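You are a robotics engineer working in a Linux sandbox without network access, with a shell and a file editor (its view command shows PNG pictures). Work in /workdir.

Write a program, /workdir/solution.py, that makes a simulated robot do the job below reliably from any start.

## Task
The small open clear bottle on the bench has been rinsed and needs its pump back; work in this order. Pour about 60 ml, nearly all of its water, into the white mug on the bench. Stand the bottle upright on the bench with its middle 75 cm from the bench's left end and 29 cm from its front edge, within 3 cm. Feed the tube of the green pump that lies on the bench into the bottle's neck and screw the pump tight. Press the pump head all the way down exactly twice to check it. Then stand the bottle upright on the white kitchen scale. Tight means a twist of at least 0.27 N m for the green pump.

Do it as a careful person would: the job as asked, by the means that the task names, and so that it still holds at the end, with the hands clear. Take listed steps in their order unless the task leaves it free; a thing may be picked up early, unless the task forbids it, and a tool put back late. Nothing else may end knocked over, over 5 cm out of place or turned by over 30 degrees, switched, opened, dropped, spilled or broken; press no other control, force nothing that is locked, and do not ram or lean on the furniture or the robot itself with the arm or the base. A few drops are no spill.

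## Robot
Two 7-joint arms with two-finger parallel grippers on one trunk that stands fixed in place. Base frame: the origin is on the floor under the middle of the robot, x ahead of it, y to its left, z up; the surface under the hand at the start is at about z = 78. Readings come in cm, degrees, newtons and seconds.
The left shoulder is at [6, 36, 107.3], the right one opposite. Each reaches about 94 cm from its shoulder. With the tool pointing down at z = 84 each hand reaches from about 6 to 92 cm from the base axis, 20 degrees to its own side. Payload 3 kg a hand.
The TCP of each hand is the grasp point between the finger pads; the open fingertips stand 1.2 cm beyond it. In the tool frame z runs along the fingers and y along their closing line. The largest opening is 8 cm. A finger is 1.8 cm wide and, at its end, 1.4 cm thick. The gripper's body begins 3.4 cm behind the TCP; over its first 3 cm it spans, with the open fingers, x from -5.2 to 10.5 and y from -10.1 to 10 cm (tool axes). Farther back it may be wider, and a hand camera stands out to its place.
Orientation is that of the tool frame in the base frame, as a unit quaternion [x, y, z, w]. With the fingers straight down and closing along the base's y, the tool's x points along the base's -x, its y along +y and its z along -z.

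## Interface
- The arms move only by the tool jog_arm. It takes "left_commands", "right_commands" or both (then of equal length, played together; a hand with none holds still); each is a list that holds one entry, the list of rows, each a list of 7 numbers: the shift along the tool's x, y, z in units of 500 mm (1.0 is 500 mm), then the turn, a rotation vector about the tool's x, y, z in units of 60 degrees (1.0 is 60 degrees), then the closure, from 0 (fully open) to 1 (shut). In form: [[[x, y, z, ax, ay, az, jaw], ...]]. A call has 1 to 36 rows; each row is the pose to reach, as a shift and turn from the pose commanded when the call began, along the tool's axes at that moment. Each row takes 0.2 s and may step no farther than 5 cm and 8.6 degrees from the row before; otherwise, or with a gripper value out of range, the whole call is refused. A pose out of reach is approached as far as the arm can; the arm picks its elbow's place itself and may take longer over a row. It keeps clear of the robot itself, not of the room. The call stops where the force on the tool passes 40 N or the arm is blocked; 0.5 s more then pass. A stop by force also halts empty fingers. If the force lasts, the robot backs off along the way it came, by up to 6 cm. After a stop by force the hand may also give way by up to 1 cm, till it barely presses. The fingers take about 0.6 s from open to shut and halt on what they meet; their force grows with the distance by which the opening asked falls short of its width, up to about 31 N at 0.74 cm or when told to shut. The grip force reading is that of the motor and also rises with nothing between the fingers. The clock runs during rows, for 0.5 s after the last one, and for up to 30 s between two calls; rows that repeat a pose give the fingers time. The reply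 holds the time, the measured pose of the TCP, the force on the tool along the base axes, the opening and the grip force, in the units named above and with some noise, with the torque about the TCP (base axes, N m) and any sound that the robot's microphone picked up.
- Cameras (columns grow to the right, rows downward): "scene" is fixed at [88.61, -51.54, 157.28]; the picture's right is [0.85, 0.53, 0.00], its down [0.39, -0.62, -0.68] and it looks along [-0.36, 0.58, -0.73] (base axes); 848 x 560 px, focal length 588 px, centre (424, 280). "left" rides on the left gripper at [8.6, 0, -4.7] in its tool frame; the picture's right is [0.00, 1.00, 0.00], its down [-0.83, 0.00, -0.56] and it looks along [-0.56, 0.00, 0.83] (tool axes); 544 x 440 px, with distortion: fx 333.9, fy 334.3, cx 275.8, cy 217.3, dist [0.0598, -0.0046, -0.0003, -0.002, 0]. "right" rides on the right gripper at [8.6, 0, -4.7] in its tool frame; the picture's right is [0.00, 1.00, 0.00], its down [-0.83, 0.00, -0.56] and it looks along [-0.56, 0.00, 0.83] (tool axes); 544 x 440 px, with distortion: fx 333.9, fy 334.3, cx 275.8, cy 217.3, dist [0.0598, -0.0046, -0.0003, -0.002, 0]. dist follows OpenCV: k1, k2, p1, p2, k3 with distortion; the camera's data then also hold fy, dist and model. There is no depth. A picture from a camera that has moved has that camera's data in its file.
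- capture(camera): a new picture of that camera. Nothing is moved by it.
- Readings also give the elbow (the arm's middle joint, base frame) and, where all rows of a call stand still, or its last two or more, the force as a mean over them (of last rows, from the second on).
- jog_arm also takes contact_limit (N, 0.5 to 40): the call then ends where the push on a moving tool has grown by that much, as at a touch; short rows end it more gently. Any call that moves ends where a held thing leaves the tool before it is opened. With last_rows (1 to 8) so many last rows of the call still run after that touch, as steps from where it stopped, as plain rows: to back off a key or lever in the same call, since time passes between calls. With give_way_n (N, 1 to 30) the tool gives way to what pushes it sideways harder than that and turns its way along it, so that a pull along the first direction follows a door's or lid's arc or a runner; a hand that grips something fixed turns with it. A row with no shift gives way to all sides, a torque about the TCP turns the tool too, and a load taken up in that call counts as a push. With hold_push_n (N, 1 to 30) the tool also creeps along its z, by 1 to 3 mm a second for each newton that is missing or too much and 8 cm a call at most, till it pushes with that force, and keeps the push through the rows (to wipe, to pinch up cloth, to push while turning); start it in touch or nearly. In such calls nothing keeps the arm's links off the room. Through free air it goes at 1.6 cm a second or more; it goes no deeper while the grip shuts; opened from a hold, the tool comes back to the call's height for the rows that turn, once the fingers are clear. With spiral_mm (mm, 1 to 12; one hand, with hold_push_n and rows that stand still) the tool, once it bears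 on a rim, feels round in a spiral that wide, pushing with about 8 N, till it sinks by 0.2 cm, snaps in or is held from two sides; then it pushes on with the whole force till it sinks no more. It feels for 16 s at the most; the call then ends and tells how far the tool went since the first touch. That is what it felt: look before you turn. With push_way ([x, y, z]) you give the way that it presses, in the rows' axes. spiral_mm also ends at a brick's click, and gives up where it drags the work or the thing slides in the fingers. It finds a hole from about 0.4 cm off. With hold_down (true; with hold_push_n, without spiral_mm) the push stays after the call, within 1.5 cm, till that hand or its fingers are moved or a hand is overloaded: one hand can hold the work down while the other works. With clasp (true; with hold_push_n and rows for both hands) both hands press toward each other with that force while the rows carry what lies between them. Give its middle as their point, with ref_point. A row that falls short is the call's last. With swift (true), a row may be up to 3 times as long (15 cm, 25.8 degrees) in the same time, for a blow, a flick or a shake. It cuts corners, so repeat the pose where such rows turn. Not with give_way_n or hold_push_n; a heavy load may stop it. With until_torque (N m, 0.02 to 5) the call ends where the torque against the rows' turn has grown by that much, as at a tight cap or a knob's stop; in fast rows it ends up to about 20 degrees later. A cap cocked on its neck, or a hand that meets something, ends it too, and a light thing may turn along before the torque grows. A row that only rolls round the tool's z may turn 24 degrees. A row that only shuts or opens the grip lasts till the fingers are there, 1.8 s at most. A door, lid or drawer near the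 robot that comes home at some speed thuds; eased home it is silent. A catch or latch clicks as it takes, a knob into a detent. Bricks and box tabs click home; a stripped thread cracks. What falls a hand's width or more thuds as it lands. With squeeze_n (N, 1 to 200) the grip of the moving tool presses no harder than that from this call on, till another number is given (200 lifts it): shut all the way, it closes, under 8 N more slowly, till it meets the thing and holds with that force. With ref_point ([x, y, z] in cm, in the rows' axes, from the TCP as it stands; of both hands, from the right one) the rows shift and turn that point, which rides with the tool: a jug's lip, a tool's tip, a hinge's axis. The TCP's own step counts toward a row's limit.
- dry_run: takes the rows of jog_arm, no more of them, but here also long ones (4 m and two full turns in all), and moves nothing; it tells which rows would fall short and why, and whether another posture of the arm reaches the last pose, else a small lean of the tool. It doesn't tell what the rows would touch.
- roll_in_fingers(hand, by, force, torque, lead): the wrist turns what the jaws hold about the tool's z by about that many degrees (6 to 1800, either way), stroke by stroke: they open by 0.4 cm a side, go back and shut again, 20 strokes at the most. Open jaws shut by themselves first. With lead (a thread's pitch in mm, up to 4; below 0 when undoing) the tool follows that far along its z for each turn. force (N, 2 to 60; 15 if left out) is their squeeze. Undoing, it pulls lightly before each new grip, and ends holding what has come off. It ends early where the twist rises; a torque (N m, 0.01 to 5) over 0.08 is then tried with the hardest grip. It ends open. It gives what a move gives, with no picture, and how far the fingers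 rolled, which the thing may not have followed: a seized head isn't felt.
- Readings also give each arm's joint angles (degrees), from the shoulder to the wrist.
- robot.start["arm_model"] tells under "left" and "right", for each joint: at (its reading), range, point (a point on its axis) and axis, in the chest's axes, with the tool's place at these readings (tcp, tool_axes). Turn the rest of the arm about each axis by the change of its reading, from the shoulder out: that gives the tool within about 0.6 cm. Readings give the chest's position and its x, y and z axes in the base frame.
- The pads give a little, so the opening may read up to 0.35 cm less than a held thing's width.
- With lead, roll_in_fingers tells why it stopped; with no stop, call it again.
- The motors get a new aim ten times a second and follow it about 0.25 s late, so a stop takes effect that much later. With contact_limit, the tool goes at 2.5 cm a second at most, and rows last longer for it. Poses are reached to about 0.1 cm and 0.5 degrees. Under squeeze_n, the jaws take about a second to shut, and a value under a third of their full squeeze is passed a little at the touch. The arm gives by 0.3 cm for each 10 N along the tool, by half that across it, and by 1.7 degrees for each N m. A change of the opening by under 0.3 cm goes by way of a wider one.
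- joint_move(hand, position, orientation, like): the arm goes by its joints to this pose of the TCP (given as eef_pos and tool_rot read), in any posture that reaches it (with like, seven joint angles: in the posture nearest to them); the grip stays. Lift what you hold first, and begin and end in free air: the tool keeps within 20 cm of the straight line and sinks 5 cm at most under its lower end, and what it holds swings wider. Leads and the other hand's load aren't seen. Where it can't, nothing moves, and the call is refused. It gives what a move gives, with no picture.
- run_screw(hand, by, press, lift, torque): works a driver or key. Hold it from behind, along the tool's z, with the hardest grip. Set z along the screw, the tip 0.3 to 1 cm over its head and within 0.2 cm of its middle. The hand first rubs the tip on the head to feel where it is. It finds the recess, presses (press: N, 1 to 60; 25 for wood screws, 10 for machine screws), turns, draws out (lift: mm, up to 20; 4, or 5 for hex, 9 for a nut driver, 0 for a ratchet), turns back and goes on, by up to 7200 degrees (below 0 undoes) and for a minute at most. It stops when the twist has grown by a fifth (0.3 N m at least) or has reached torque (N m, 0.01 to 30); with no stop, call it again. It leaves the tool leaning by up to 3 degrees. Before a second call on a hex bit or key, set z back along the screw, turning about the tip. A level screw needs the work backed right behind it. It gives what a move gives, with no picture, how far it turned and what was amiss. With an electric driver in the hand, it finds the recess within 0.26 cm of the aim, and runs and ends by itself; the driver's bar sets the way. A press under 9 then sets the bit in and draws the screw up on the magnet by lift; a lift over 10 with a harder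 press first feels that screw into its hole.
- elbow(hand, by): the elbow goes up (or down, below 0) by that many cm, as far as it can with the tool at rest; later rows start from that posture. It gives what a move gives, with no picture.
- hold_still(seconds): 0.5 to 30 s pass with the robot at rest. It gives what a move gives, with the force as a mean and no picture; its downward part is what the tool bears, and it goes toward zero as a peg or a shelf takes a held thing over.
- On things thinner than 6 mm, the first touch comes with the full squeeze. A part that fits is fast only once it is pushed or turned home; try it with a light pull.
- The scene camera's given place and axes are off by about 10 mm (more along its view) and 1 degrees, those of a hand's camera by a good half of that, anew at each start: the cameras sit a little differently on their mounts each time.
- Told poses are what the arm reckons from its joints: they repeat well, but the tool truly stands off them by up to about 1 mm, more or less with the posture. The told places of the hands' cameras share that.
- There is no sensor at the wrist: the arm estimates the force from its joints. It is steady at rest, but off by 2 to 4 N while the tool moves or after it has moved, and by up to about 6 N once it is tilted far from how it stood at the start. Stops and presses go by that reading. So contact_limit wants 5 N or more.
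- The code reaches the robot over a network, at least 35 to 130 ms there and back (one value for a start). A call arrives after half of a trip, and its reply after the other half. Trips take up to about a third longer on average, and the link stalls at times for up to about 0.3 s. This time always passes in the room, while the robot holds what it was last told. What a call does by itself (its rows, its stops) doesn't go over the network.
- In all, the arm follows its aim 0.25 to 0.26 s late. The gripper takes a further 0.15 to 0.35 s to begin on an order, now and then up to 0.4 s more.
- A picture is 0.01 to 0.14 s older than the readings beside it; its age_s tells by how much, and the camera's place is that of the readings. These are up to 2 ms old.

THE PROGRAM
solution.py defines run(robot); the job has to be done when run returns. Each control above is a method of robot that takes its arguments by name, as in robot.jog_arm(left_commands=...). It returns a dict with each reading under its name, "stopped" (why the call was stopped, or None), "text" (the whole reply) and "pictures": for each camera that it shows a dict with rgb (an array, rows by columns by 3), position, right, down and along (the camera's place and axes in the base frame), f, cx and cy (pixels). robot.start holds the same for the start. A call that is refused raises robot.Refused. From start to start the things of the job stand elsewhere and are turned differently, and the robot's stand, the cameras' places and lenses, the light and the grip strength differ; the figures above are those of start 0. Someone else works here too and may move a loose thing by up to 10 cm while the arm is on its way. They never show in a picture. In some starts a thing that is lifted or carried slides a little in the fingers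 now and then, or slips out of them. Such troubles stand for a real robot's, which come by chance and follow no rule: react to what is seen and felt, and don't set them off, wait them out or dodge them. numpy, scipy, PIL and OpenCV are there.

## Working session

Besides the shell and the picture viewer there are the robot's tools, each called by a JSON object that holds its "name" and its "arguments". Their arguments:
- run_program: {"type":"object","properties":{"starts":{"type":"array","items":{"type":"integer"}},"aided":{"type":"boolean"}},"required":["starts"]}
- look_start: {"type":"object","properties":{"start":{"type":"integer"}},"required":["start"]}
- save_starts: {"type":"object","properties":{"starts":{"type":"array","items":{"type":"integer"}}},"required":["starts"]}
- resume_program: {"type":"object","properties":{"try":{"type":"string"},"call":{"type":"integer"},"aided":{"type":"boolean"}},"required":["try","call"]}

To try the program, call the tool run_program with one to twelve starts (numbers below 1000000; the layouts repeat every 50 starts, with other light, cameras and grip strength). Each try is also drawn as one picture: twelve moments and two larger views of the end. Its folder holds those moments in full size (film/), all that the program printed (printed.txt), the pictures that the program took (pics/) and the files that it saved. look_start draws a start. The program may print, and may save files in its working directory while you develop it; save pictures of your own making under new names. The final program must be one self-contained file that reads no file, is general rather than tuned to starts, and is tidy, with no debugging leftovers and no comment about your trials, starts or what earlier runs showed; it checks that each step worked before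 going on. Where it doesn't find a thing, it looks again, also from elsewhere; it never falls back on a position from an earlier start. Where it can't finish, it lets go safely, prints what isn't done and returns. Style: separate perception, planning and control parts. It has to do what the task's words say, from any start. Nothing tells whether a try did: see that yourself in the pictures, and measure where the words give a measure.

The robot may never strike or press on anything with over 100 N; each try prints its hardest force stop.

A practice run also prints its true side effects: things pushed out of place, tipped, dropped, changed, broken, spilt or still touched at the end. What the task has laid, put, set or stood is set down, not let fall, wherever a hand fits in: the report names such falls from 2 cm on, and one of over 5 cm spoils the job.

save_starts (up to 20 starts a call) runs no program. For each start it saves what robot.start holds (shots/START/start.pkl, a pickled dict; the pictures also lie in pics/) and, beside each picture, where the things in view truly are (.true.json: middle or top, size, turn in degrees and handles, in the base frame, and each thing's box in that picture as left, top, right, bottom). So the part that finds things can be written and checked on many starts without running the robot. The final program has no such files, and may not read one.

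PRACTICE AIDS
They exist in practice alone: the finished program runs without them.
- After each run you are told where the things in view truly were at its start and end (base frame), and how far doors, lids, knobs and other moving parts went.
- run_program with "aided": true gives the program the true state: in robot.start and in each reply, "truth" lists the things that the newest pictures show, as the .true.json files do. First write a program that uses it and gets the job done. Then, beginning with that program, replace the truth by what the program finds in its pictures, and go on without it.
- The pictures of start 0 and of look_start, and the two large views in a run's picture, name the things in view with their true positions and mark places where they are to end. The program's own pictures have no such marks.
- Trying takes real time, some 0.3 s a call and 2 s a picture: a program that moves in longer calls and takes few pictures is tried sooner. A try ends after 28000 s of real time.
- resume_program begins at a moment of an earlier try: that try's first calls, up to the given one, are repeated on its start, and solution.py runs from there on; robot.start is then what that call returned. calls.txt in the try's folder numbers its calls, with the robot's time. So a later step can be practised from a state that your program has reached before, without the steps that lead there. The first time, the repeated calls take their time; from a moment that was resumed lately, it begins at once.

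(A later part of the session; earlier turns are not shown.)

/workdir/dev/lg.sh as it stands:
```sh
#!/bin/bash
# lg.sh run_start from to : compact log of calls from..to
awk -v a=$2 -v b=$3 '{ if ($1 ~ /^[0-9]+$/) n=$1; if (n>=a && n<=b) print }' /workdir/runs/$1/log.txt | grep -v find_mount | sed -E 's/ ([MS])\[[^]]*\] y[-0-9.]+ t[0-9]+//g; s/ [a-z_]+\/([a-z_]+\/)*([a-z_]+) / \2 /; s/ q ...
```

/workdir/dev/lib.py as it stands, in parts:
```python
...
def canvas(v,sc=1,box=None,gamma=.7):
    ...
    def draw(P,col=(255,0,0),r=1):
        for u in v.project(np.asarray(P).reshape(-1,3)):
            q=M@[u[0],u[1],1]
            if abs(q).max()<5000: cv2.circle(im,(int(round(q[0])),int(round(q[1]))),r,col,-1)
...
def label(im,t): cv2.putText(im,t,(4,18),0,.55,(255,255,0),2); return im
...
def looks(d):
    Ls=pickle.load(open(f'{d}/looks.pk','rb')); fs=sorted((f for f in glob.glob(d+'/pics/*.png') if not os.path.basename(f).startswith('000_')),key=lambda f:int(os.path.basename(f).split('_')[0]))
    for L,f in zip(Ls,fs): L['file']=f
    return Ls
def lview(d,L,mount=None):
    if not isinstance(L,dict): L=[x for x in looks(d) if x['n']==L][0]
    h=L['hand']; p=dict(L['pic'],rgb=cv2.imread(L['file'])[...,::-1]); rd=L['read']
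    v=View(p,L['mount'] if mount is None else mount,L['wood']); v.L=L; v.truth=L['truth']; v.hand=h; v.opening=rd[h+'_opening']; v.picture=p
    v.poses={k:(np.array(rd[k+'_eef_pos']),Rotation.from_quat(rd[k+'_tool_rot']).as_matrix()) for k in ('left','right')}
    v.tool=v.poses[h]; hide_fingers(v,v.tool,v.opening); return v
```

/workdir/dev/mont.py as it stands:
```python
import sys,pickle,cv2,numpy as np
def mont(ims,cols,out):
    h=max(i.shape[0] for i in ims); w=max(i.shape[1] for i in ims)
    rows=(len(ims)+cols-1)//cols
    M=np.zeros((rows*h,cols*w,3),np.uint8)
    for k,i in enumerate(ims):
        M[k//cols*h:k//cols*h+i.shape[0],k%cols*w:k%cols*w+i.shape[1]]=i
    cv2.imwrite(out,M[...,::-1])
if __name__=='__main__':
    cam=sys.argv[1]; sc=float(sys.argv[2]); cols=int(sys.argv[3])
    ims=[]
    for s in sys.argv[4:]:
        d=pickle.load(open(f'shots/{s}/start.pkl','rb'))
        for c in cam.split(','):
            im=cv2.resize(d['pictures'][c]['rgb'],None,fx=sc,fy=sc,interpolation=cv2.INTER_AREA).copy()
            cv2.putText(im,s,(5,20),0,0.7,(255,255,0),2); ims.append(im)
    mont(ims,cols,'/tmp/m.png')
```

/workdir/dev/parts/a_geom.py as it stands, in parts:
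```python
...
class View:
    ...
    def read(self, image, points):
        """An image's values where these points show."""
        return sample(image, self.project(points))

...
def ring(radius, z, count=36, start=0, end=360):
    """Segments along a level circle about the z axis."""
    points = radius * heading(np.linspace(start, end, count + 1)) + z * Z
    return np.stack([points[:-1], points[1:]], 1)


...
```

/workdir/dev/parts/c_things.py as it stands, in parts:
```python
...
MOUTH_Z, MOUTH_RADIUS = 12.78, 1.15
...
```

```bash
cd /workdir && W=150 dev/lg.sh 011_start50 150 215 | grep -v "R 11\|{'sq"
```

```text
150 t212.4 screw_tight R 15 {'until_torque': 0.3, 'sq': 30} [60.59 -5.25 90.41] y51 p14 F [-2.3, 3.0, 1.7] op 2.77 32.5 
151 rest twist TL [-0.68, -0.13, 0.05] TR [-0.23, 0.09, -0.51] FL [-0.2, 4.7, -1.5] FR [-2.0, 2.5, 2.1]
153 rest twist TL [-0.6, -0.23, -0.01] TR [-0.23, 0.01, -0.66] FL [-0.7, 3.1, -1.3] FR [-2.7, 4.3, 1.8]
156 LOOK see_mouth left B[60.6 -5. 84.4] y-99.0 t1 P[60.6 -5. 85.2] y37.0 t1 H[61.1 -5.4 93.7] now-0.0
 find_collar [60.55 -5.01 90.47] 0.81
158 t225.2 screw_tight R 15 {'until_torque': 0.3, 'sq': 30} [60.46 -5.25 90.43] y51 p14 F [-0.2, 3.2, -0.1] op 2.77 32.7 
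159 rest twist TL [-0.49, -0.19, 0.11] TR [-0.09, -0.12, -0.48] FL [-2.3, 2.5, -1.5] FR [-0.8, 3.4, 0.6]
161 rest twist TL [-0.4, 0.02, 0.02] TR [-0.04, -0.19, -0.56] FL [-1.8, 2.5, -0.4] FR [-1.7, 4.3, 0.2]
164 LOOK see_mouth left B[60.6 -5. 84.4] y-99.0 t1 P[60.6 -5. 85.2] y-38.0 t1 H[60.5 -5.6 93.7] now-0.0
 find_collar [60.54 -4.97 90.41] 0.81
166 t235.7 screw_tight R 15 {'until_torque': 0.3, 'sq': 30} [60.72 -5.29 90.46] y115 p14 F [-3.1, 0.2, -1.8] op 2.77 33.3 STOP row 3 (right hand): the
167 rest twist TL [-0.55, -0.25, 0.11] TR [0.02, 0.05, -0.34] FL [-0.4, 2.1, -1.1] FR [-2.2, 0.9, -1.4]
169 rest twist TL [-0.57, -0.08, -0.06] TR [0.08, 0.05, -0.23] FL [-0.9, 2.3, -1.1] FR [-3.1, 1.4, -2.3]
170 t240.3 screw_tight R 2 [60.75 -5.28 90.27] y125 p14 F [-3.5, 0.3, -0.6] op 4.69 0.1 
172 LOOK see_mouth left B[60.6 -5. 84.4] y-99.0 t1 P[60.6 -5. 85.2] y-48.0 t1 H[60.4 -5.6 93.6] now-0.0
 find_collar [60.55 -4.97 90.41] 0.83
174 t244.3 screw_tight R 15 {'until_torque': 0.3, 'sq': 30} [60.67 -5.32 90.33] y118 p14 F [-4.1, 1.0, -1.5] op 2.77 32.8 STOP row 3 (right hand): the
175 rest twist TL [-0.56, -0.1, 0.24] TR [-0.09, 0.1, -0.38] FL [-0.7, 2.9, -1.7] FR [-3.9, 1.2, -1.6]
177 rest twist TL [-0.58, -0.2, -0.08] TR [-0.04, 0.05, -0.14] FL [-0.6, 2.0, -1.0] FR [-3.7, 1.6, -1.0]
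178 t248.9 screw_tight R 1 [60.72 -5.19 90.35] y126 p14 F [-2.7, 1.9, -1.5] op 4.69 0.0 
180 LOOK see_mouth left B[60.5 -5. 84.4] y-99.0 t0 P[60.5 -5. 85.2] y-52.0 t0 H[60.3 -5.5 93.7] now-0.0
 find_collar [60.5 -4.91 90.41] 0.82
182 t252.7 screw_tight R 15 {'until_torque': 0.3, 'sq': 30} [60.62 -5.26 90.39] y124 p14 F [-5.9, 2.1, -0.8] op 2.77 32.5 STOP row 2 (right hand): the
183 rest twist TL [-0.45, -0.14, 0.1] TR [0.05, 0.1, -0.09] FL [1.2, 1.9, -0.1] FR [-3.2, 2.4, -0.5]
185 rest twist TL [-0.54, -0.12, -0.02] TR [0.11, 0.14, 0.08] FL [0.7, 2.0, -0.2] FR [-3.0, 2.2, -2.0]
186 t257.1 screw_tight R 1 [60.7 -5.22 90.35] y126 p14 F [-1.0, 1.5, -1.9] op 4.65 0.1 
188 LOOK see_mouth left B[60.5 -4.9 84.4] y-101.0 t1 P[60.5 -4.9 85.2] y-54.0 t1 H[60.3 -5.5 93.6] now-0.0
 find_collar [60.47 -4.87 90.42] 0.82
190 t260.9 screw_tight R 15 {'until_torque': 0.3, 'sq': 30} [60.61 -5.2 90.35] y124 p14 F [-0.8, 1.5, -0.4] op 2.77 33.0 STOP row 2 (right hand): the 
191 rest twist TL [-0.27, -0.06, 0.08] TR [0.03, 0.06, -0.36] FL [0.4, 2.0, 0.4] FR [-2.3, 0.0, -0.1]
193 rest twist TL [-0.32, 0.07, -0.15] TR [-0.14, -0.05, -0.14] FL [0.4, 2.2, 0.0] FR [-2.8, -0.1, 0.3]
194 t265.4 screw_tight R 1 [60.71 -5.21 90.35] y126 p14 F [-2.4, 0.6, -0.2] op 4.65 0.0 
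196 LOOK see_mouth left B[60.5 -4.9 84.4] y-102.0 t1 P[60.5 -4.9 85.2] y-56.0 t1 H[60.2 -5.4 93.6] now-0.0
 find_collar [60.44 -4.81 90.39] 0.82
198 t269.2 screw_tight R 15 {'until_torque': 0.3, 'sq': 30} [60.57 -5.18 90.44] y124 p14 F [-7.2, 0.8, -1.1] op 2.77 32.9 STOP row 2 (right hand): the
199 rest twist TL [-0.38, -0.05, 0.04] TR [-0.06, 0.04, -0.16] FL [1.9, 1.1, 0.1] FR [-3.5, 2.8, -0.2]
201 rest twist TL [-0.5, -0.1, -0.08] TR [-0.13, 0.08, 0.0] FL [0.0, 1.6, -0.5] FR [-1.9, 2.0, -1.1]
202 t273.8 screw_tight R 1 [60.69 -5.11 90.29] y126 p14 F [-2.8, 0.8, -2.1] op 4.65 0.0 
204 LOOK see_mouth left B[60.4 -4.8 84.4] y-106.0 t1 P[60.4 -4.8 85.2] y-57.0 t1 H[60.1 -5.3 93.6] now-0.0
 find_collar [60.34 -4.74 90.41] 0.82
206 t277.6 screw_tight R 15 {'until_torque': 0.3, 'sq': 30} [60.56 -5.12 90.39] y123 p14 F [-7.7, 0.6, -1.8] op 2.77 33.5 STOP row 2 (right hand): the
207 rest twist TL [-0.31, -0.18, 0.58] TR [0.21, 0.3, -0.71] FL [2.5, 0.4, -1.2] FR [-5.6, 1.3, -1.5]
209 rest twist TL [-0.54, -0.19, 0.0] TR [0.06, 0.14, -0.24] FL [-0.1, 1.5, -1.7] FR [-3.3, 1.5, -2.9]
210 t282.2 screw_tight R 1 [60.56 -5.06 90.38] y126 p14 F [-1.8, 0.7, -1.7] op 4.65 0.1 
212 LOOK see_mouth left B[60.4 -4.7 84.4] y-107.0 t1 P[60.4 -4.8 85.2] y-58.0 t1 H[60.1 -5.3 93.7] now-0.0
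 find_collar [60.36 -4.73 90.44] 0.81
214 t286.5 screw_tight R 15 {'until_torque': 0.3, 'sq': 30} [60.43 -4.97 90.39] y117 p14 F [-3.1, 2.5, -0.7] op 2.74 33.2 STOP row 3 (right hand): the
215 rest twist TL [-0.49, -0.16, -0.03] TR [0.07, -0.12, -0.51] FL [-0.7, 2.9, -1.4] FR [-3.9, -0.2, 0.3]
```

```bash
cd /workdir && head -8 runs/008_start0/printed.txt; tail -22 runs/007_start0/printed.txt | cut -c1-210; grep -A1 'twist' runs/011_start50/log.txt | grep rest | sed -n 17,44p | cut -c1-110
```

```text
held [0.31, 0.11, 0.44] [-0.57, 0.43, -0.33]
held [0.35, 0.13, 0.39] [-0.61, 0.43, -0.26]
held [0.33, 0.1, 0.39] [-0.63, 0.41, -0.24]
grip right 4.76 0.1 [0.1, 0.0, -2.5] [0.33, 0.24, -0.17]
free [0.44, 0.26, -0.22] [-0.49, 0.49, 0.32]
free [0.41, 0.31, -0.26] [-0.53, 0.46, 0.34]
free [0.35, 0.28, -0.22] [-0.52, 0.47, 0.29]
move right t=185.4 at [ 61.55 -10.8   91.43] err [-0.29  0.11  0.02] 1.7 q [0.7, 31.5, 7.2, 113.7, 81.4, 74.4, 36.2] F [-0.9, 1.8, -3.2]
move right t=182.4 at [60.9  -4.91 90.3 ] err [-0.2  -0.01 -0.1 ] 1.3 q [4.7, 47.0, 9.2, 88.7, 59.3, 91.2, 43.2] F [-0.4, 1.6, -3.2]
grip right 2.77 30.7 [2.1, 2.5, -3.5] [0.26, 0.31, 0.03]
2 110 109.7 pump -55.0 bot -105.0 [60.89, -4.86, 90.38] F [2.3, 2.9, -2.9] T [0.46, 0.42, 0.33] LT [-0.47, 0.18, -0.24] 2.8 4.2 []
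2 95 95.1 pump -56.0 bot -105.0 [60.99, -5.01, 90.36] F [3.3, 0.4, -2.3] T [0.56, 0.07, 0.53] LT [-0.48, 0.44, -0.4] 2.77 4.2 []
2 80 79.8 pump -55.0 bot -105.0 [61.01, -4.85, 90.37] F [4.4, 1.5, -2.1] T [0.36, -0.15, 0.28] LT [-0.57, 0.29, -0.28] 2.8 4.2 []
2 65 64.5 pump -56.0 bot -105.0 [61.07, -4.73, 90.39] F [5.9, 3.4, -2.6] T [0.38, -0.37, 0.35] LT [-0.41, 0.13, -0.41] 2.8 4.2 []
2 50 49.5 pump -56.0 bot -105.0 [61.24, -4.7, 90.42] F [9.1, 4.8, -0.6] T [0.2, -0.17, 0.22] LT [-0.32, -0.12, -0.43] 2.72 4.2 []
  TRUE green pump {'centre': [60.7, -5.4, 85.2], 'yaw': -56.0, 'tilt': 1, 'foot_top_z': [78.7, 91.6]}
  TRUE clear bottle {'centre': [60.7, -5.4, 84.4], 'yaw': -105.0, 'tilt': 1, 'foot_top_z': [78.0, 90.9]}
grip right 4.0 0.0 [-1.3, 2.2, -1.3] [0.03, -0.11, -0.3]
move right t=196.9 at [60.6  -5.47 90.35] err [-0.5  -0.57 -0.07] 1.9 q [2.7, 46.2, 11.0, 90.4, 58.3, 90.1, 43.3] F [4.3, 0.3, -2.0]
grip right 2.77 30.8 [9.0, 3.6, -3.9] [0.41, 0.14, -0.28]
3 110 109.4 pump -55.0 bot -105.0 [60.58, -5.24, 90.35] F [9.4, 5.0, -1.8] T [0.5, 0.22, 0.48] LT [-0.53, 0.08, -0.24] 2.8 4.2 []
3 95 94.7 pump -56.0 bot -105.0 [60.51, -5.05, 90.37] F [8.2, 7.3, -3.6] T [0.74, -0.13, 0.5] LT [-0.39, 0.17, -0.24] 2.77 4.2 []
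3 80 79.4 pump -56.0 bot -106.0 [60.61, -4.94, 90.42] F [10.6, 8.7, -2.9] T [0.44, -0.07, 0.4] LT [-0.06, -0.01, -0.27] 2.74 4.2 []
3 65 64.4 pump -56.0 bot -106.0 [60.83, -4.84, 90.45] F [10.9, 10.2, -1.4] T [0.22, -0.14, 0.04] LT [0.07, -0.28, 0.06] 2.58 4.23 []
3 50 48.9 pump -56.0 bot -106.0 [61.07, -4.82, 90.5] F [14.7, 9.5, -1.8] T [0.39, -0.15, 0.17] LT [-0.21, -0.4, -0.11] 2.27 4.26 []
  TRUE green pump {'centre': [60.4, -5.8, 85.3], 'yaw': -56.0, 'tilt': 3, 'foot_top_z': [78.7, 91.8]}
  TRUE clear bottle {'centre': [60.4, -5.8, 84.5], 'yaw': -106.0, 'tilt': 4, 'foot_top_z': [78.0, 91.1]}
grip right 3.98 0.2 [-1.3, 1.6, -1.7] [0.25, 0.0, -0.44]
move right t=212.0 at [60.46 -6.55 90.48] err [-0.64 -1.65 -0.02] 2.8 q [0.6, 45.5, 12.5, 91.6, 56.7, 89.6, 44.3] F [14.7, -3.2, 1.3]
grip right 0.0 16.3 [2.6, -0.9, -0.7] [0.52, 0.21, -0.22]
175 rest screw_tight/twist TL [-0.56, -0.1, 0.24] TR [-0.09, 0.1, -0.38] FL [-0.7, 2.9, -1.7] FR [-3.9, 1.2, -
177 rest screw_tight/twist TL [-0.58, -0.2, -0.08] TR [-0.04, 0.05, -0.14] FL [-0.6, 2.0, -1.0] FR [-3.7, 1.6,
183 rest screw_tight/twist TL [-0.45, -0.14, 0.1] TR [0.05, 0.1, -0.09] FL [1.2, 1.9, -0.1] FR [-3.2, 2.4, -0.
185 rest screw_tight/twist TL [-0.54, -0.12, -0.02] TR [0.11, 0.14, 0.08] FL [0.7, 2.0, -0.2] FR [-3.0, 2.2, -
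191 rest screw_tight/twist TL [-0.27, -0.06, 0.08] TR [0.03, 0.06, -0.36] FL [0.4, 2.0, 0.4] FR [-2.3, 0.0, -0
193 rest screw_tight/twist TL [-0.32, 0.07, -0.15] TR [-0.14, -0.05, -0.14] FL [0.4, 2.2, 0.0] FR [-2.8, -0.1,
199 rest screw_tight/twist TL [-0.38, -0.05, 0.04] TR [-0.06, 0.04, -0.16] FL [1.9, 1.1, 0.1] FR [-3.5, 2.8, -
201 rest screw_tight/twist TL [-0.5, -0.1, -0.08] TR [-0.13, 0.08, 0.0] FL [0.0, 1.6, -0.5] FR [-1.9, 2.0, -1.
207 rest screw_tight/twist TL [-0.31, -0.18, 0.58] TR [0.21, 0.3, -0.71] FL [2.5, 0.4, -1.2] FR [-5.6, 1.3, -1
209 rest screw_tight/twist TL [-0.54, -0.19, 0.0] TR [0.06, 0.14, -0.24] FL [-0.1, 1.5, -1.7] FR [-3.3, 1.5, -
215 rest screw_tight/twist TL [-0.49, -0.16, -0.03] TR [0.07, -0.12, -0.51] FL [-0.7, 2.9, -1.4] FR [-3.9, -0.
217 rest screw_tight/twist TL [-0.57, -0.17, -0.18] TR [0.03, -0.1, -0.41] FL [0.8, 3.7, -1.0] FR [-4.3, -0.3,
223 rest screw_tight/twist TL [-0.6, -0.06, 0.21] TR [0.02, 0.1, -0.17] FL [-0.7, 4.0, -2.3] FR [-3.3, 1.2, -3
225 rest screw_tight/twist TL [-0.66, -0.22, 0.13] TR [0.06, 0.11, -0.21] FL [-1.8, 3.3, -2.1] FR [-3.1, 2.0, 
231 rest screw_tight/twist TL [-0.51, -0.04, 0.34] TR [0.12, 0.26, -0.58] FL [1.3, 0.3, 0.2] FR [-4.6, 2.4, -0
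233 rest screw_tight/twist TL [-0.38, -0.06, 0.06] TR [0.05, 0.23, -0.16] FL [0.2, 1.3, 1.3] FR [-2.9, 1.1, -2
239 rest screw_tight/twist TL [-0.24, -0.24, 0.1] TR [0.17, 0.1, -0.17] FL [-0.7, 0.8, 0.3] FR [-1.9, 2.6, -1.
241 rest screw_tight/twist TL [-0.39, -0.19, -0.11] TR [0.06, 0.22, -0.11] FL [-0.7, 2.2, -0.1] FR [-2.7, 2.8,
247 rest screw_tight/twist TL [-0.33, -0.03, 0.5] TR [0.12, -0.06, -0.65] FL [-1.2, 0.8, -0.2] FR [-2.3, 1.7, 
249 rest screw_tight/twist TL [-0.48, -0.02, -0.02] TR [-0.02, -0.01, -0.1] FL [-0.2, 0.5, -0.8] FR [-2.1, 1.4
276 rest screw_tight/twist TL [-0.44, -0.2, -0.03] TR [0.06, 0.18, -0.26] FL [0.9, 2.0, -0.4] FR [-3.6, 1.0, -
278 rest screw_tight/twist TL [-0.41, -0.22, 0.02] TR [0.0, 0.16, -0.15] FL [0.2, 2.3, -1.1] FR [-4.0, 1.3, -1
284 rest screw_tight/twist TL [-0.41, -0.19, -0.11] TR [0.01, 0.18, -0.36] FL [-1.2, 3.3, -0.9] FR [-2.0, -0.7
286 rest screw_tight/twist TL [-0.46, -0.26, 0.05] TR [-0.03, 0.08, -0.14] FL [-0.9, 2.6, -1.9] FR [-2.1, 1.3,
292 rest screw_tight/twist TL [-0.41, -0.19, -0.09] TR [0.23, 0.11, -0.24] FL [1.2, 3.0, -0.5] FR [-3.9, 1.7, 
294 rest screw_tight/twist TL [-0.33, -0.09, -0.09] TR [0.13, 0.01, -0.18] FL [-0.1, 2.9, -0.2] FR [-4.3, 2.7,
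300 rest screw_tight/twist TL [-0.53, -0.21, 0.54] TR [0.06, 0.25, -0.42] FL [-2.4, 2.2, -0.6] FR [-1.8, 0.4, 
302 rest screw_tight/twist TL [-0.52, -0.18, 0.28] TR [0.13, 0.36, -0.1] FL [-2.1, 1.8, -0.6] FR [-2.6, 0.9, -
```

```bash
cd /workdir && W=200 dev/lg.sh 011_start60 1 14 q; echo; W=200 dev/lg.sh 011_start56 16 84 | grep -v dry
```

```text
1 t2.7 find_goal R 6 [ 50.08 -41.95 118.02] y180 p90 q [ 4 -21 -10 125 -4 76 -5] F [1.1, -0.1, 0.4] op 8.0 0.1 
2 t4.3 find_goal L 5 [ 49.79 44.99 121.54] y-180 p58 q [ -4 1 -6 94 -5 117 -10] F [0.5, -4.2, 0.9] op 8.0 0.1 
4 LOOK find_goal left B[66.9 16.9 84.4] y-65.0 t0 H[61. -9.5 79.2] now-0.0
 find_bench_corner [42.08 79.47 78. ] 0.00
5 t7.6 survey L 7 [ 62.87 18.34 121.12] y180 p74 q [ 11 20 6 69 2 107 17] F [-0.5, -0.2, 0.0] op 8.0 0.0 
7 LOOK survey left B[66.9 16.9 84.4] y-65.0 t0 H[61. -9.5 79.2] now-0.0
 find_scale [82.93 27.52 0. ] 0.98
 find_mug [ 78.43 -14.18] 0.41
 find_pump [ 64.29 -10.44 178.96 119.66] 0.82
 find_bottle [ 67.27 16.55 -65. ] 0.89
8 t12.7 make_room L 7 [ 49.97 41.99 118.02] y-180 p90 q [ -1 -21 -6 125 -2 76 -6] F [-1.3, -2.3, -1.1] op 8.0 0.0 
9 t15.4 survey R 7 [ 63.31 -15.7 121.71] y-180 p78 q [ 15 19 4 70 3 102 19] F [-0.1, 0.5, -0.4] op 8.0 0.0 
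11 LOOK survey right B[66.9 16.9 84.4] y-65.0 t0 P[ 69.5 -10. 79.4] y-90.0 t90 H[61. -9.5 79.2] now-0.0
 find_mug [ 82.88 -20.13] 0.96
12 t20.8 look_down_on R 14 [ 63.87 4.97 108.61] y-106 p65 q [ 40 57 6 27 -25 113 -35] F [1.7, 0.1, 1.5] op 8.0 0.0 
!!!!! TROUBLE Missed('the right arm fell short') 
13 t25.0 _let_go2/let_go/clear_right R 12 [ 50.1 -41.86 118.01] y180 p90 q [ 4 -21 -10 125 -4 76 -4] F [1.2, -0.9, 0.2] op 8.0 0.0 
14 t29.1 look_down_on R 14 [ 60.61 3.74 104.35] y-86 p64 q [ 32 32 15 78 -32 85 -40] F [1.3, -0.9, -0.5] op 8.0 0.0 

16 LOOK take_bottle right B[52.4 12.4 84.4] y-113.0 t0 P[ 59.5 -15. 79.4] y-90.0 t90 H[ 51. -14.5 79.2] now-0.0
 fit_bottle [52.86 12.29 80. ] 0.57
17 t26.7 take_bottle R 6 [52.52 12.32 84.54] y-12 p8 F [-2.0, -1.0, 0.5] op 8.01 0.0 
19 LOOK see_mouth right B[52.4 12.4 84.4] y-113.0 t0 P[ 59.5 -15. 79.4] y-90.0 t90 H[ 51. -14.5 79.2] now-0.0
 find_mouth [52.6 12.39 90.57] 0.55
20 t29.5 take_bottle R 1 [52.36 12.5 84.44] y-12 p8 F [-0.5, -0.6, 0.7] op 8.01 0.0 
21 t31.2 take_bottle R 1 {'sq': 200} [52.37 12.5 84.44] y-12 p8 F [-0.5, -0.3, 0.6] op 4.75 24.5 
23 LOOK see_mouth right B[52.4 12.5 84.4] y-113.0 t0 P[ 59.5 -15. 79.4] y-90.0 t90 H[ 51. -14.5 79.2] now-0.0
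 find_mouth [52.43 12.58 90.75] 0.61
24 t35.3 lift_bottle R 8 [52.37 12.44 96. ] y-12 p8 F [-1.2, -0.6, -1.7] op 4.75 24.2 
26 LOOK see_mouth right B[52.4 12.5 96. ] y-113.0 t0 P[ 59.5 -15. 79.4] y-90.0 t90 H[ 51. -14.5 79.2] now-0.0
 find_mouth [ 52.42 12.56 102.32] 0.58
28 t39.6 pour R 10 [ 68.94 -11.16 99.07] y-9 p22 F [-1.8, -0.1, -1.3] op 4.71 22.9 
30 LOOK pour right B[ 69. -11.2 98.9] y-113.0 t27 P[ 59.5 -15. 79.4] y-90.0 t90 H[ 51. -14.5 79.2] now-0.0
 find_mouth [ 71.34 -9.36 104.45] 0.40
 find_mug [79.67 -5.16] 0.88
31 t43.7 pour R 9 [ 75.35 -10.8 94.82] y12 p42 F [-1.2, -0.5, -0.7] op 4.71 22.6 
33 LOOK pour right B[ 75.4 -10.8 94.7] y-94.0 t52 P[ 59.5 -15. 79.4] y-90.0 t90 H[ 51. -14.5 79.2] now-0.0
 find_mouth [78.56 -7.01 98.43] 0.37
 find_mug [79.67 -5.21] 0.82
34 t47.4 pour R 7 [ 76.42 -11.98 93.79] y42 p66 F [-1.8, -0.2, -0.4] op 4.69 22.6 
35 t54.4 pour R 32 [ 79.26 -11.33 94.43] y133 p145 F [-1.4, -1.0, -0.5] op 4.66 21.5 
36 rest pour TL [-0.13, 0.03, 0.01] TR [0.38, -0.08, 0.1] FL [0.6, 1.3, -0.2] FR [-1.5, -0.9, -0.1]
37 t61.9 pour R 21 [ 69.27 -11.06 98.94] y-9 p23 F [-0.8, -0.2, -1.6] op 4.64 21.2 
39 LOOK see_mouth right B[ 69.4 -11.1 98.8] y-116.0 t30 P[ 59.5 -15. 79.4] y-90.0 t90 H[ 51. -14.5 79.2] now-0.0
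 find_mouth [ 72.16 -9.59 104.04] 0.32
41 t66.3 hover R 10 [58.92 0.01 87.04] y-25 p8 F [-2.3, -0.6, 0.8] op 4.64 21.0 
43 LOOK see_mouth right B[59.1 -0.1 86.9] y-132.0 t8 P[ 59.5 -15. 79.4] y-90.0 t90 H[ 51. -14.5 79.2] now-0.0
 find_mouth [59.84 -0.38 93.06] 0.37
44 t70.9 set_down R 14 {'cl': 6} [59.16 -0.21 84.7 ] y-25 p8 F [-2.1, -1.1, 1.3] op 4.64 21.5 STOP row 12 (right hand): the force on the tool changed by as much as was asked; the
46 LOOK see_mouth right B[59.3 -0.3 84.6] y-132.0 t8 P[ 59.5 -15. 79.4] y-90.0 t90 H[ 51. -14.5 79.2] now-0.0
 find_mouth [60.22 -0.66 90.68] 0.35
47 t73.9 release_bottle R 1 {'sq': 200} [59.15 -0.21 84.7 ] y-25 p8 F [-2.1, -0.9, 1.0] op 8.01 0.0 
48 t77.2 release_bottle R 13 [57.85 3.22 99.29] y-60 p56 F [-1.7, -0.2, 1.6] op 8.01 0.1 
50 LOOK release_bottle right B[58.9 1.2 84.4] y-133.0 t0 P[ 59.5 -15. 79.4] y-90.0 t90 H[ 51. -14.5 79.2] now-0.0
 find_bottle [58.84 1.04 40. ] 0.75
!!!!! TROUBLE Missed('the bottle stands off its place') 
51 t82.8 _let_go2/let_go/clear_right R 16 [ 51.81 -32.02 114.87] y-154 p84 F [-0.4, -0.1, -0.4] op 8.01 0.2 
52 t84.2 _let_go2/let_go/clear_right R 4 [ 50.09 -41.96 118. ] y-180 p90 F [-0.1, 0.3, 0.5] op 8.01 0.1 
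53 t87.5 look_down_on L 13 [59.17 5.51 99.36] y-95 p56 F [-0.4, 1.2, -2.5] op 8.01 0.1 
55 LOOK look_down_on left B[58.9 1.2 84.4] y-133.0 t0 P[ 59.5 -15. 79.4] y-90.0 t90 H[ 51. -14.5 79.2] now-0.0
 find_bottle [58.94 1.04 45. ] 0.82
57 t92.0 take_bottle L 10 [54.42 9.09 85.8 ] y-60 p-0 F [0.9, 2.0, -4.2] op 8.01 0.0 
59 LOOK take_bottle left B[58.9 1.2 84.4] y-133.0 t0 P[ 59.5 -15. 79.4] y-90.0 t90 H[ 51. -14.5 79.2] now-0.0
 fit_bottle [58.79 1.53 60. ] 0.59
60 t95.5 take_bottle L 6 [58.65 1.8 84.15] y-60 p-0 F [0.6, 1.6, -4.3] op 8.01 0.0 
62 LOOK see_mouth left B[58.9 1.2 84.4] y-133.0 t0 P[ 59.5 -15. 79.4] y-90.0 t90 H[ 51. -14.5 79.2] now-0.0
 find_mouth [58.93 1.18 90.81] 0.41
63 t97.9 take_bottle L 1 [58.73 1.52 84.15] y-60 p-0 F [0.9, 1.5, -3.8] op 8.01 0.1 
64 t99.6 take_bottle L 1 {'sq': 200} [58.74 1.54 84.17] y-60 p-0 F [1.0, 2.0, -3.7] op 4.64 23.7 
66 LOOK see_mouth left B[58.9 1.2 84.4] y-133.0 t0 P[ 59.5 -15. 79.4] y-90.0 t90 H[ 51. -14.5 79.2] now-0.0
 find_mouth [58.89 1.21 90.79] 0.45
67 t103.5 lift_bottle L 8 [58.84 1.5 96.05] y-60 p-0 F [-0.5, 1.4, -5.9] op 4.64 23.8 
69 LOOK see_mouth left B[59. 1.2 96.3] y-133.0 t0 P[ 59.5 -15. 79.4] y-90.0 t90 H[ 51. -14.5 79.2] now-0.0
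 find_mouth [ 58.98 1.15 102.63] 0.47
71 t106.8 hover L 5 [59.77 -0.3 86.19] y-60 p0 F [0.5, 0.6, -3.8] op 4.64 23.9 
73 LOOK see_mouth left B[60. -0.6 86.4] y-133.0 t0 P[ 59.5 -15. 79.4] y-90.0 t90 H[ 51. -14.5 79.2] now-0.0
 find_mouth [60.02 -1.67 93.91] 0.39
74 t111.5 set_down L 18 {'cl': 6} [59.91 0.21 84.19] y-60 p-0 F [0.3, 1.7, -3.7] op 4.64 23.8 STOP row 12 (left hand): the force on the tool changed by as much as was asked; the 
76 LOOK see_mouth left B[60. -0.2 84.4] y-133.0 t0 P[ 59.5 -15. 79.4] y-90.0 t90 H[ 51. -14.5 79.2] now-0.0
 find_mouth [61.06 -2.59 91.73] 0.51
77 t114.7 set_down L 12 {'cl': 6} [59.78 0.38 84.17] y-60 p-0 F [-0.1, 1.4, -1.6] op 4.64 23.9 STOP row 5 (left hand): the force on the tool changed by as much as was asked; the c
79 LOOK see_mouth left B[60. 0. 84.4] y-133.0 t0 P[ 59.5 -15. 79.4] y-90.0 t90 H[ 51. -14.5 79.2] now-0.0
 find_mouth [61.45 -3.33 91.51] 0.55
80 t117.8 set_down L 15 {'cl': 6} [59.69 0.5 84.16] y-60 p-0 F [0.1, 2.6, 1.0] op 4.64 24.3 STOP row 5 (left hand): the force on the tool changed by as much as was asked; the c
82 LOOK see_mouth left B[59.9 0.1 84.4] y-133.0 t0 P[ 59.5 -15. 79.4] y-90.0 t90 H[ 51. -14.5 79.2] now-0.0
 find_mouth [61.25 -3.07 91.54] 0.54
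!!!!! TROUBLE Missed('the bottle did not come to stand') 
83 t122.0 _let_go2/let_go/put_bottle_back L 10 [57.36 4.73 88.2 ] y-60 p0 F [0.6, 1.8, -4.6] op 4.64 24.1 
84 t126.5 _let_go2/let_go/put_bottle_back L 22 {'cl': 6} [57.42 4.65 84.18] y-60 p-0 F [1.0, 2.0, -4.3] op 4.64 24.1 STOP row 19 (left hand): the force on the tool changed by as much as was asked; the
```

```bash
cd /workdir && cat > /tmp/a.py <<'E'
exec(open('/workdir/dev/lib.py').read())
d='runs/011_start56'; ims=[]
for n in (26,43,69,73,76):
    v=lview(d,n); f=v.L['found'][-1]; im,draw=canvas(v,1.2)
    draw(f[2][0]+ring(MOUTH_RADIUS,0,48)[:,0]@f[1][1].T); ims.append(label(im,f'56 {n} {f[2][1]:.2f}'))
d='runs/011_start73'
for L in looks(d):
    for f in L.get('found',[]):
        if f[0]=='find_tube' and len(ims)<6:
            v=lview(d,L); im,draw=canvas(v,1.2); draw(f[2][0]); draw(f[1][0],(0,255,0)); ims.append(label(im,f"73 {L['n']} {f[2][1]:.2f}"))
mont(ims,3,'/tmp/m.png')
E
python /tmp/a.py; W=170 dev/lg.sh 011_start73 80 112
```

```text
81 LOOK see_mouth left B[71.7 5.6 84.4] y-164.0 t0 P[ 68.4 -17.4 98.8] y68.0 t0 H[ 69. -17.4 107.3] now-0.0
 find_mouth [71.75 5.62 90.8 ] 0.41
83 LOOK see_mouth left B[71.7 5.6 84.4] y-164.0 t0 P[ 68.4 -17.4 98.8] y68.0 t0 H[ 69. -17.4 107.3] now-0.0
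 find_mouth [72.38 4.83 91.97] 0.40
85 LOOK feed_tube left B[71.7 5.6 84.4] y-164.0 t0 P[ 68.4 -17.4 98.8] y68.0 t0 H[ 69. -17.4 107.3] now-0.0
 find_mouth [72.56 4.24 91.82] 0.36
87 LOOK see_pump right B[71.7 5.6 84.4] y-164.0 t0 P[ 68.4 -17.4 98.8] y68.0 t0 H[ 69. -17.4 107.3] now-0.0
 find_held_pump [ 0.13 0. 0.26 -11.18 0. 3.6 ] 0.95
88 t121.2 feed_tube R 9 [ 72.34 2.04 105.34] y123 p17 F [0.1, -0.7, 1.6] op 2.75 30.9 
90 LOOK see_pump right B[71.6 5.6 84.4] y-164.0 t0 P[72.6 1.8 99.8] y123.0 t3 H[ 72.6 2.6 108.2] now-0.0
 find_held_pump [ -0.27 0. 0.31 -11.61 0. 3.56] 0.94
91 t123.1 aim_tube R 5 {'cl': 6} [ 72.36 2.02 105.35] y123 p17 F [0.5, -0.6, 0.7] op 2.75 31.1 
93 LOOK aim_tube left B[71.6 5.6 84.4] y-164.0 t0 P[72.6 1.8 99.8] y123.0 t3 H[ 72.6 2.6 108.2] now-0.0
 find_tube [70.4 2.96 93.2 ] 0.00
!!!!! TROUBLE Missed('the tube is not to be seen over the bottle') 
94 t125.0 _let_go2/let_go/clear_right R 1 [ 72.36 2.02 105.35] y123 p16 F [0.3, -0.8, 0.6] op 2.75 30.7 
95 t128.2 _let_go2/let_go/clear_right R 8 [ 68.39 -17.38 104.09] y70 p14 F [1.0, -0.3, -0.1] op 2.75 30.8 
96 t130.5 _let_go2/let_go/put_bottle_back L 9 [70.55 7.41 88.2 ] y-60 p-0 F [-2.6, 1.0, 0.6] op 4.67 30.4 
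97 t134.8 _let_go2/let_go/put_bottle_back L 23 {'cl': 6} [70.63 7.42 84.17] y-60 p-0 F [-1.9, 1.5, 0.4] op 4.67 30.4 STOP row 19 (left hand): the force on the tool change
98 t136.0 _let_go2/let_go/put_bottle_back L 1 {'sq': 200} [70.54 7.4 84.15] y-60 p-0 F [-1.6, 1.2, -0.1] op 7.97 0.1 
99 t141.1 _let_go2/let_go/put_bottle_back L 23 [ 58.81 27.06 110.48] y-134 p72 F [1.3, -0.5, 0.7] op 7.97 0.1 
100 t143.2 _let_go2/let_go/put_bottle_back L 7 [ 50. 42.02 118.07] y180 p90 F [-0.1, 0.3, 0.4] op 7.97 0.1 
101 t147.2 _let_go2/let_go/put_pump_back/lay_pump_down R 17 [ 66.18 -13.42 104.04] y143 p88 F [1.9, -0.9, 0.8] op 2.75 31.2 
102 t150.7 _let_go2/let_go/put_pump_back/lay_pump_down R 11 [ 64.23 -10.08 83.6 ] y-180 p104 F [-0.2, -0.2, 0.6] op 2.75 31.5 
103 t154.4 _let_go2/let_go/put_pump_back/lay_pump_down R 16 {'cl': 6} [ 64.21 -10. 79.68] y-180 p104 F [-0.2, 0.1, 1.6] op 2.75 31.1 
104 t155.6 _let_go2/let_go/put_pump_back/lay_pump_down R 1 {'sq': 200} [ 64.21 -10.01 79.68] y-180 p104 F [-0.2, 1.0, 1.0] op 5.55 0.1 
105 t156.5 _let_go2/let_go/put_pump_back/lay_pump_down R 2 [64.3 -9.95 87.68] y-180 p104 F [0.6, -1.5, -0.2] op 5.55 0.0 
106 t157.6 _let_go2/let_go/put_pump_back R 1 {'sq': 200} [64.26 -9.86 87.71] y-180 p104 F [0.0, -0.5, 0.9] op 7.95 0.1 
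107 t160.8 _let_go2/let_go/put_pump_back R 13 [ 50.07 -41.94 118.06] y180 p90 F [0.2, 1.0, 0.4] op 7.95 0.0 
108 t163.1 look_down_on R 9 [ 63.18 -10.05 102.34] y-180 p74 F [-0.6, -1.1, 0.8] op 7.95 0.0 
110 LOOK look_down_on right B[70.7 7. 84.4] y-164.0 t0 P[69.9 -9.8 79.4] y-90.0 t90 H[61.4 -9.4 79.2] now-0.0
 find_pump [ 64.73 -9.7 180.66 110.89] 0.88
111 t166.1 take_pump R 5 [61.67 -9.77 92.66] y-179 p104 F [0.4, -0.3, 2.0] op 7.95 0.0 
```

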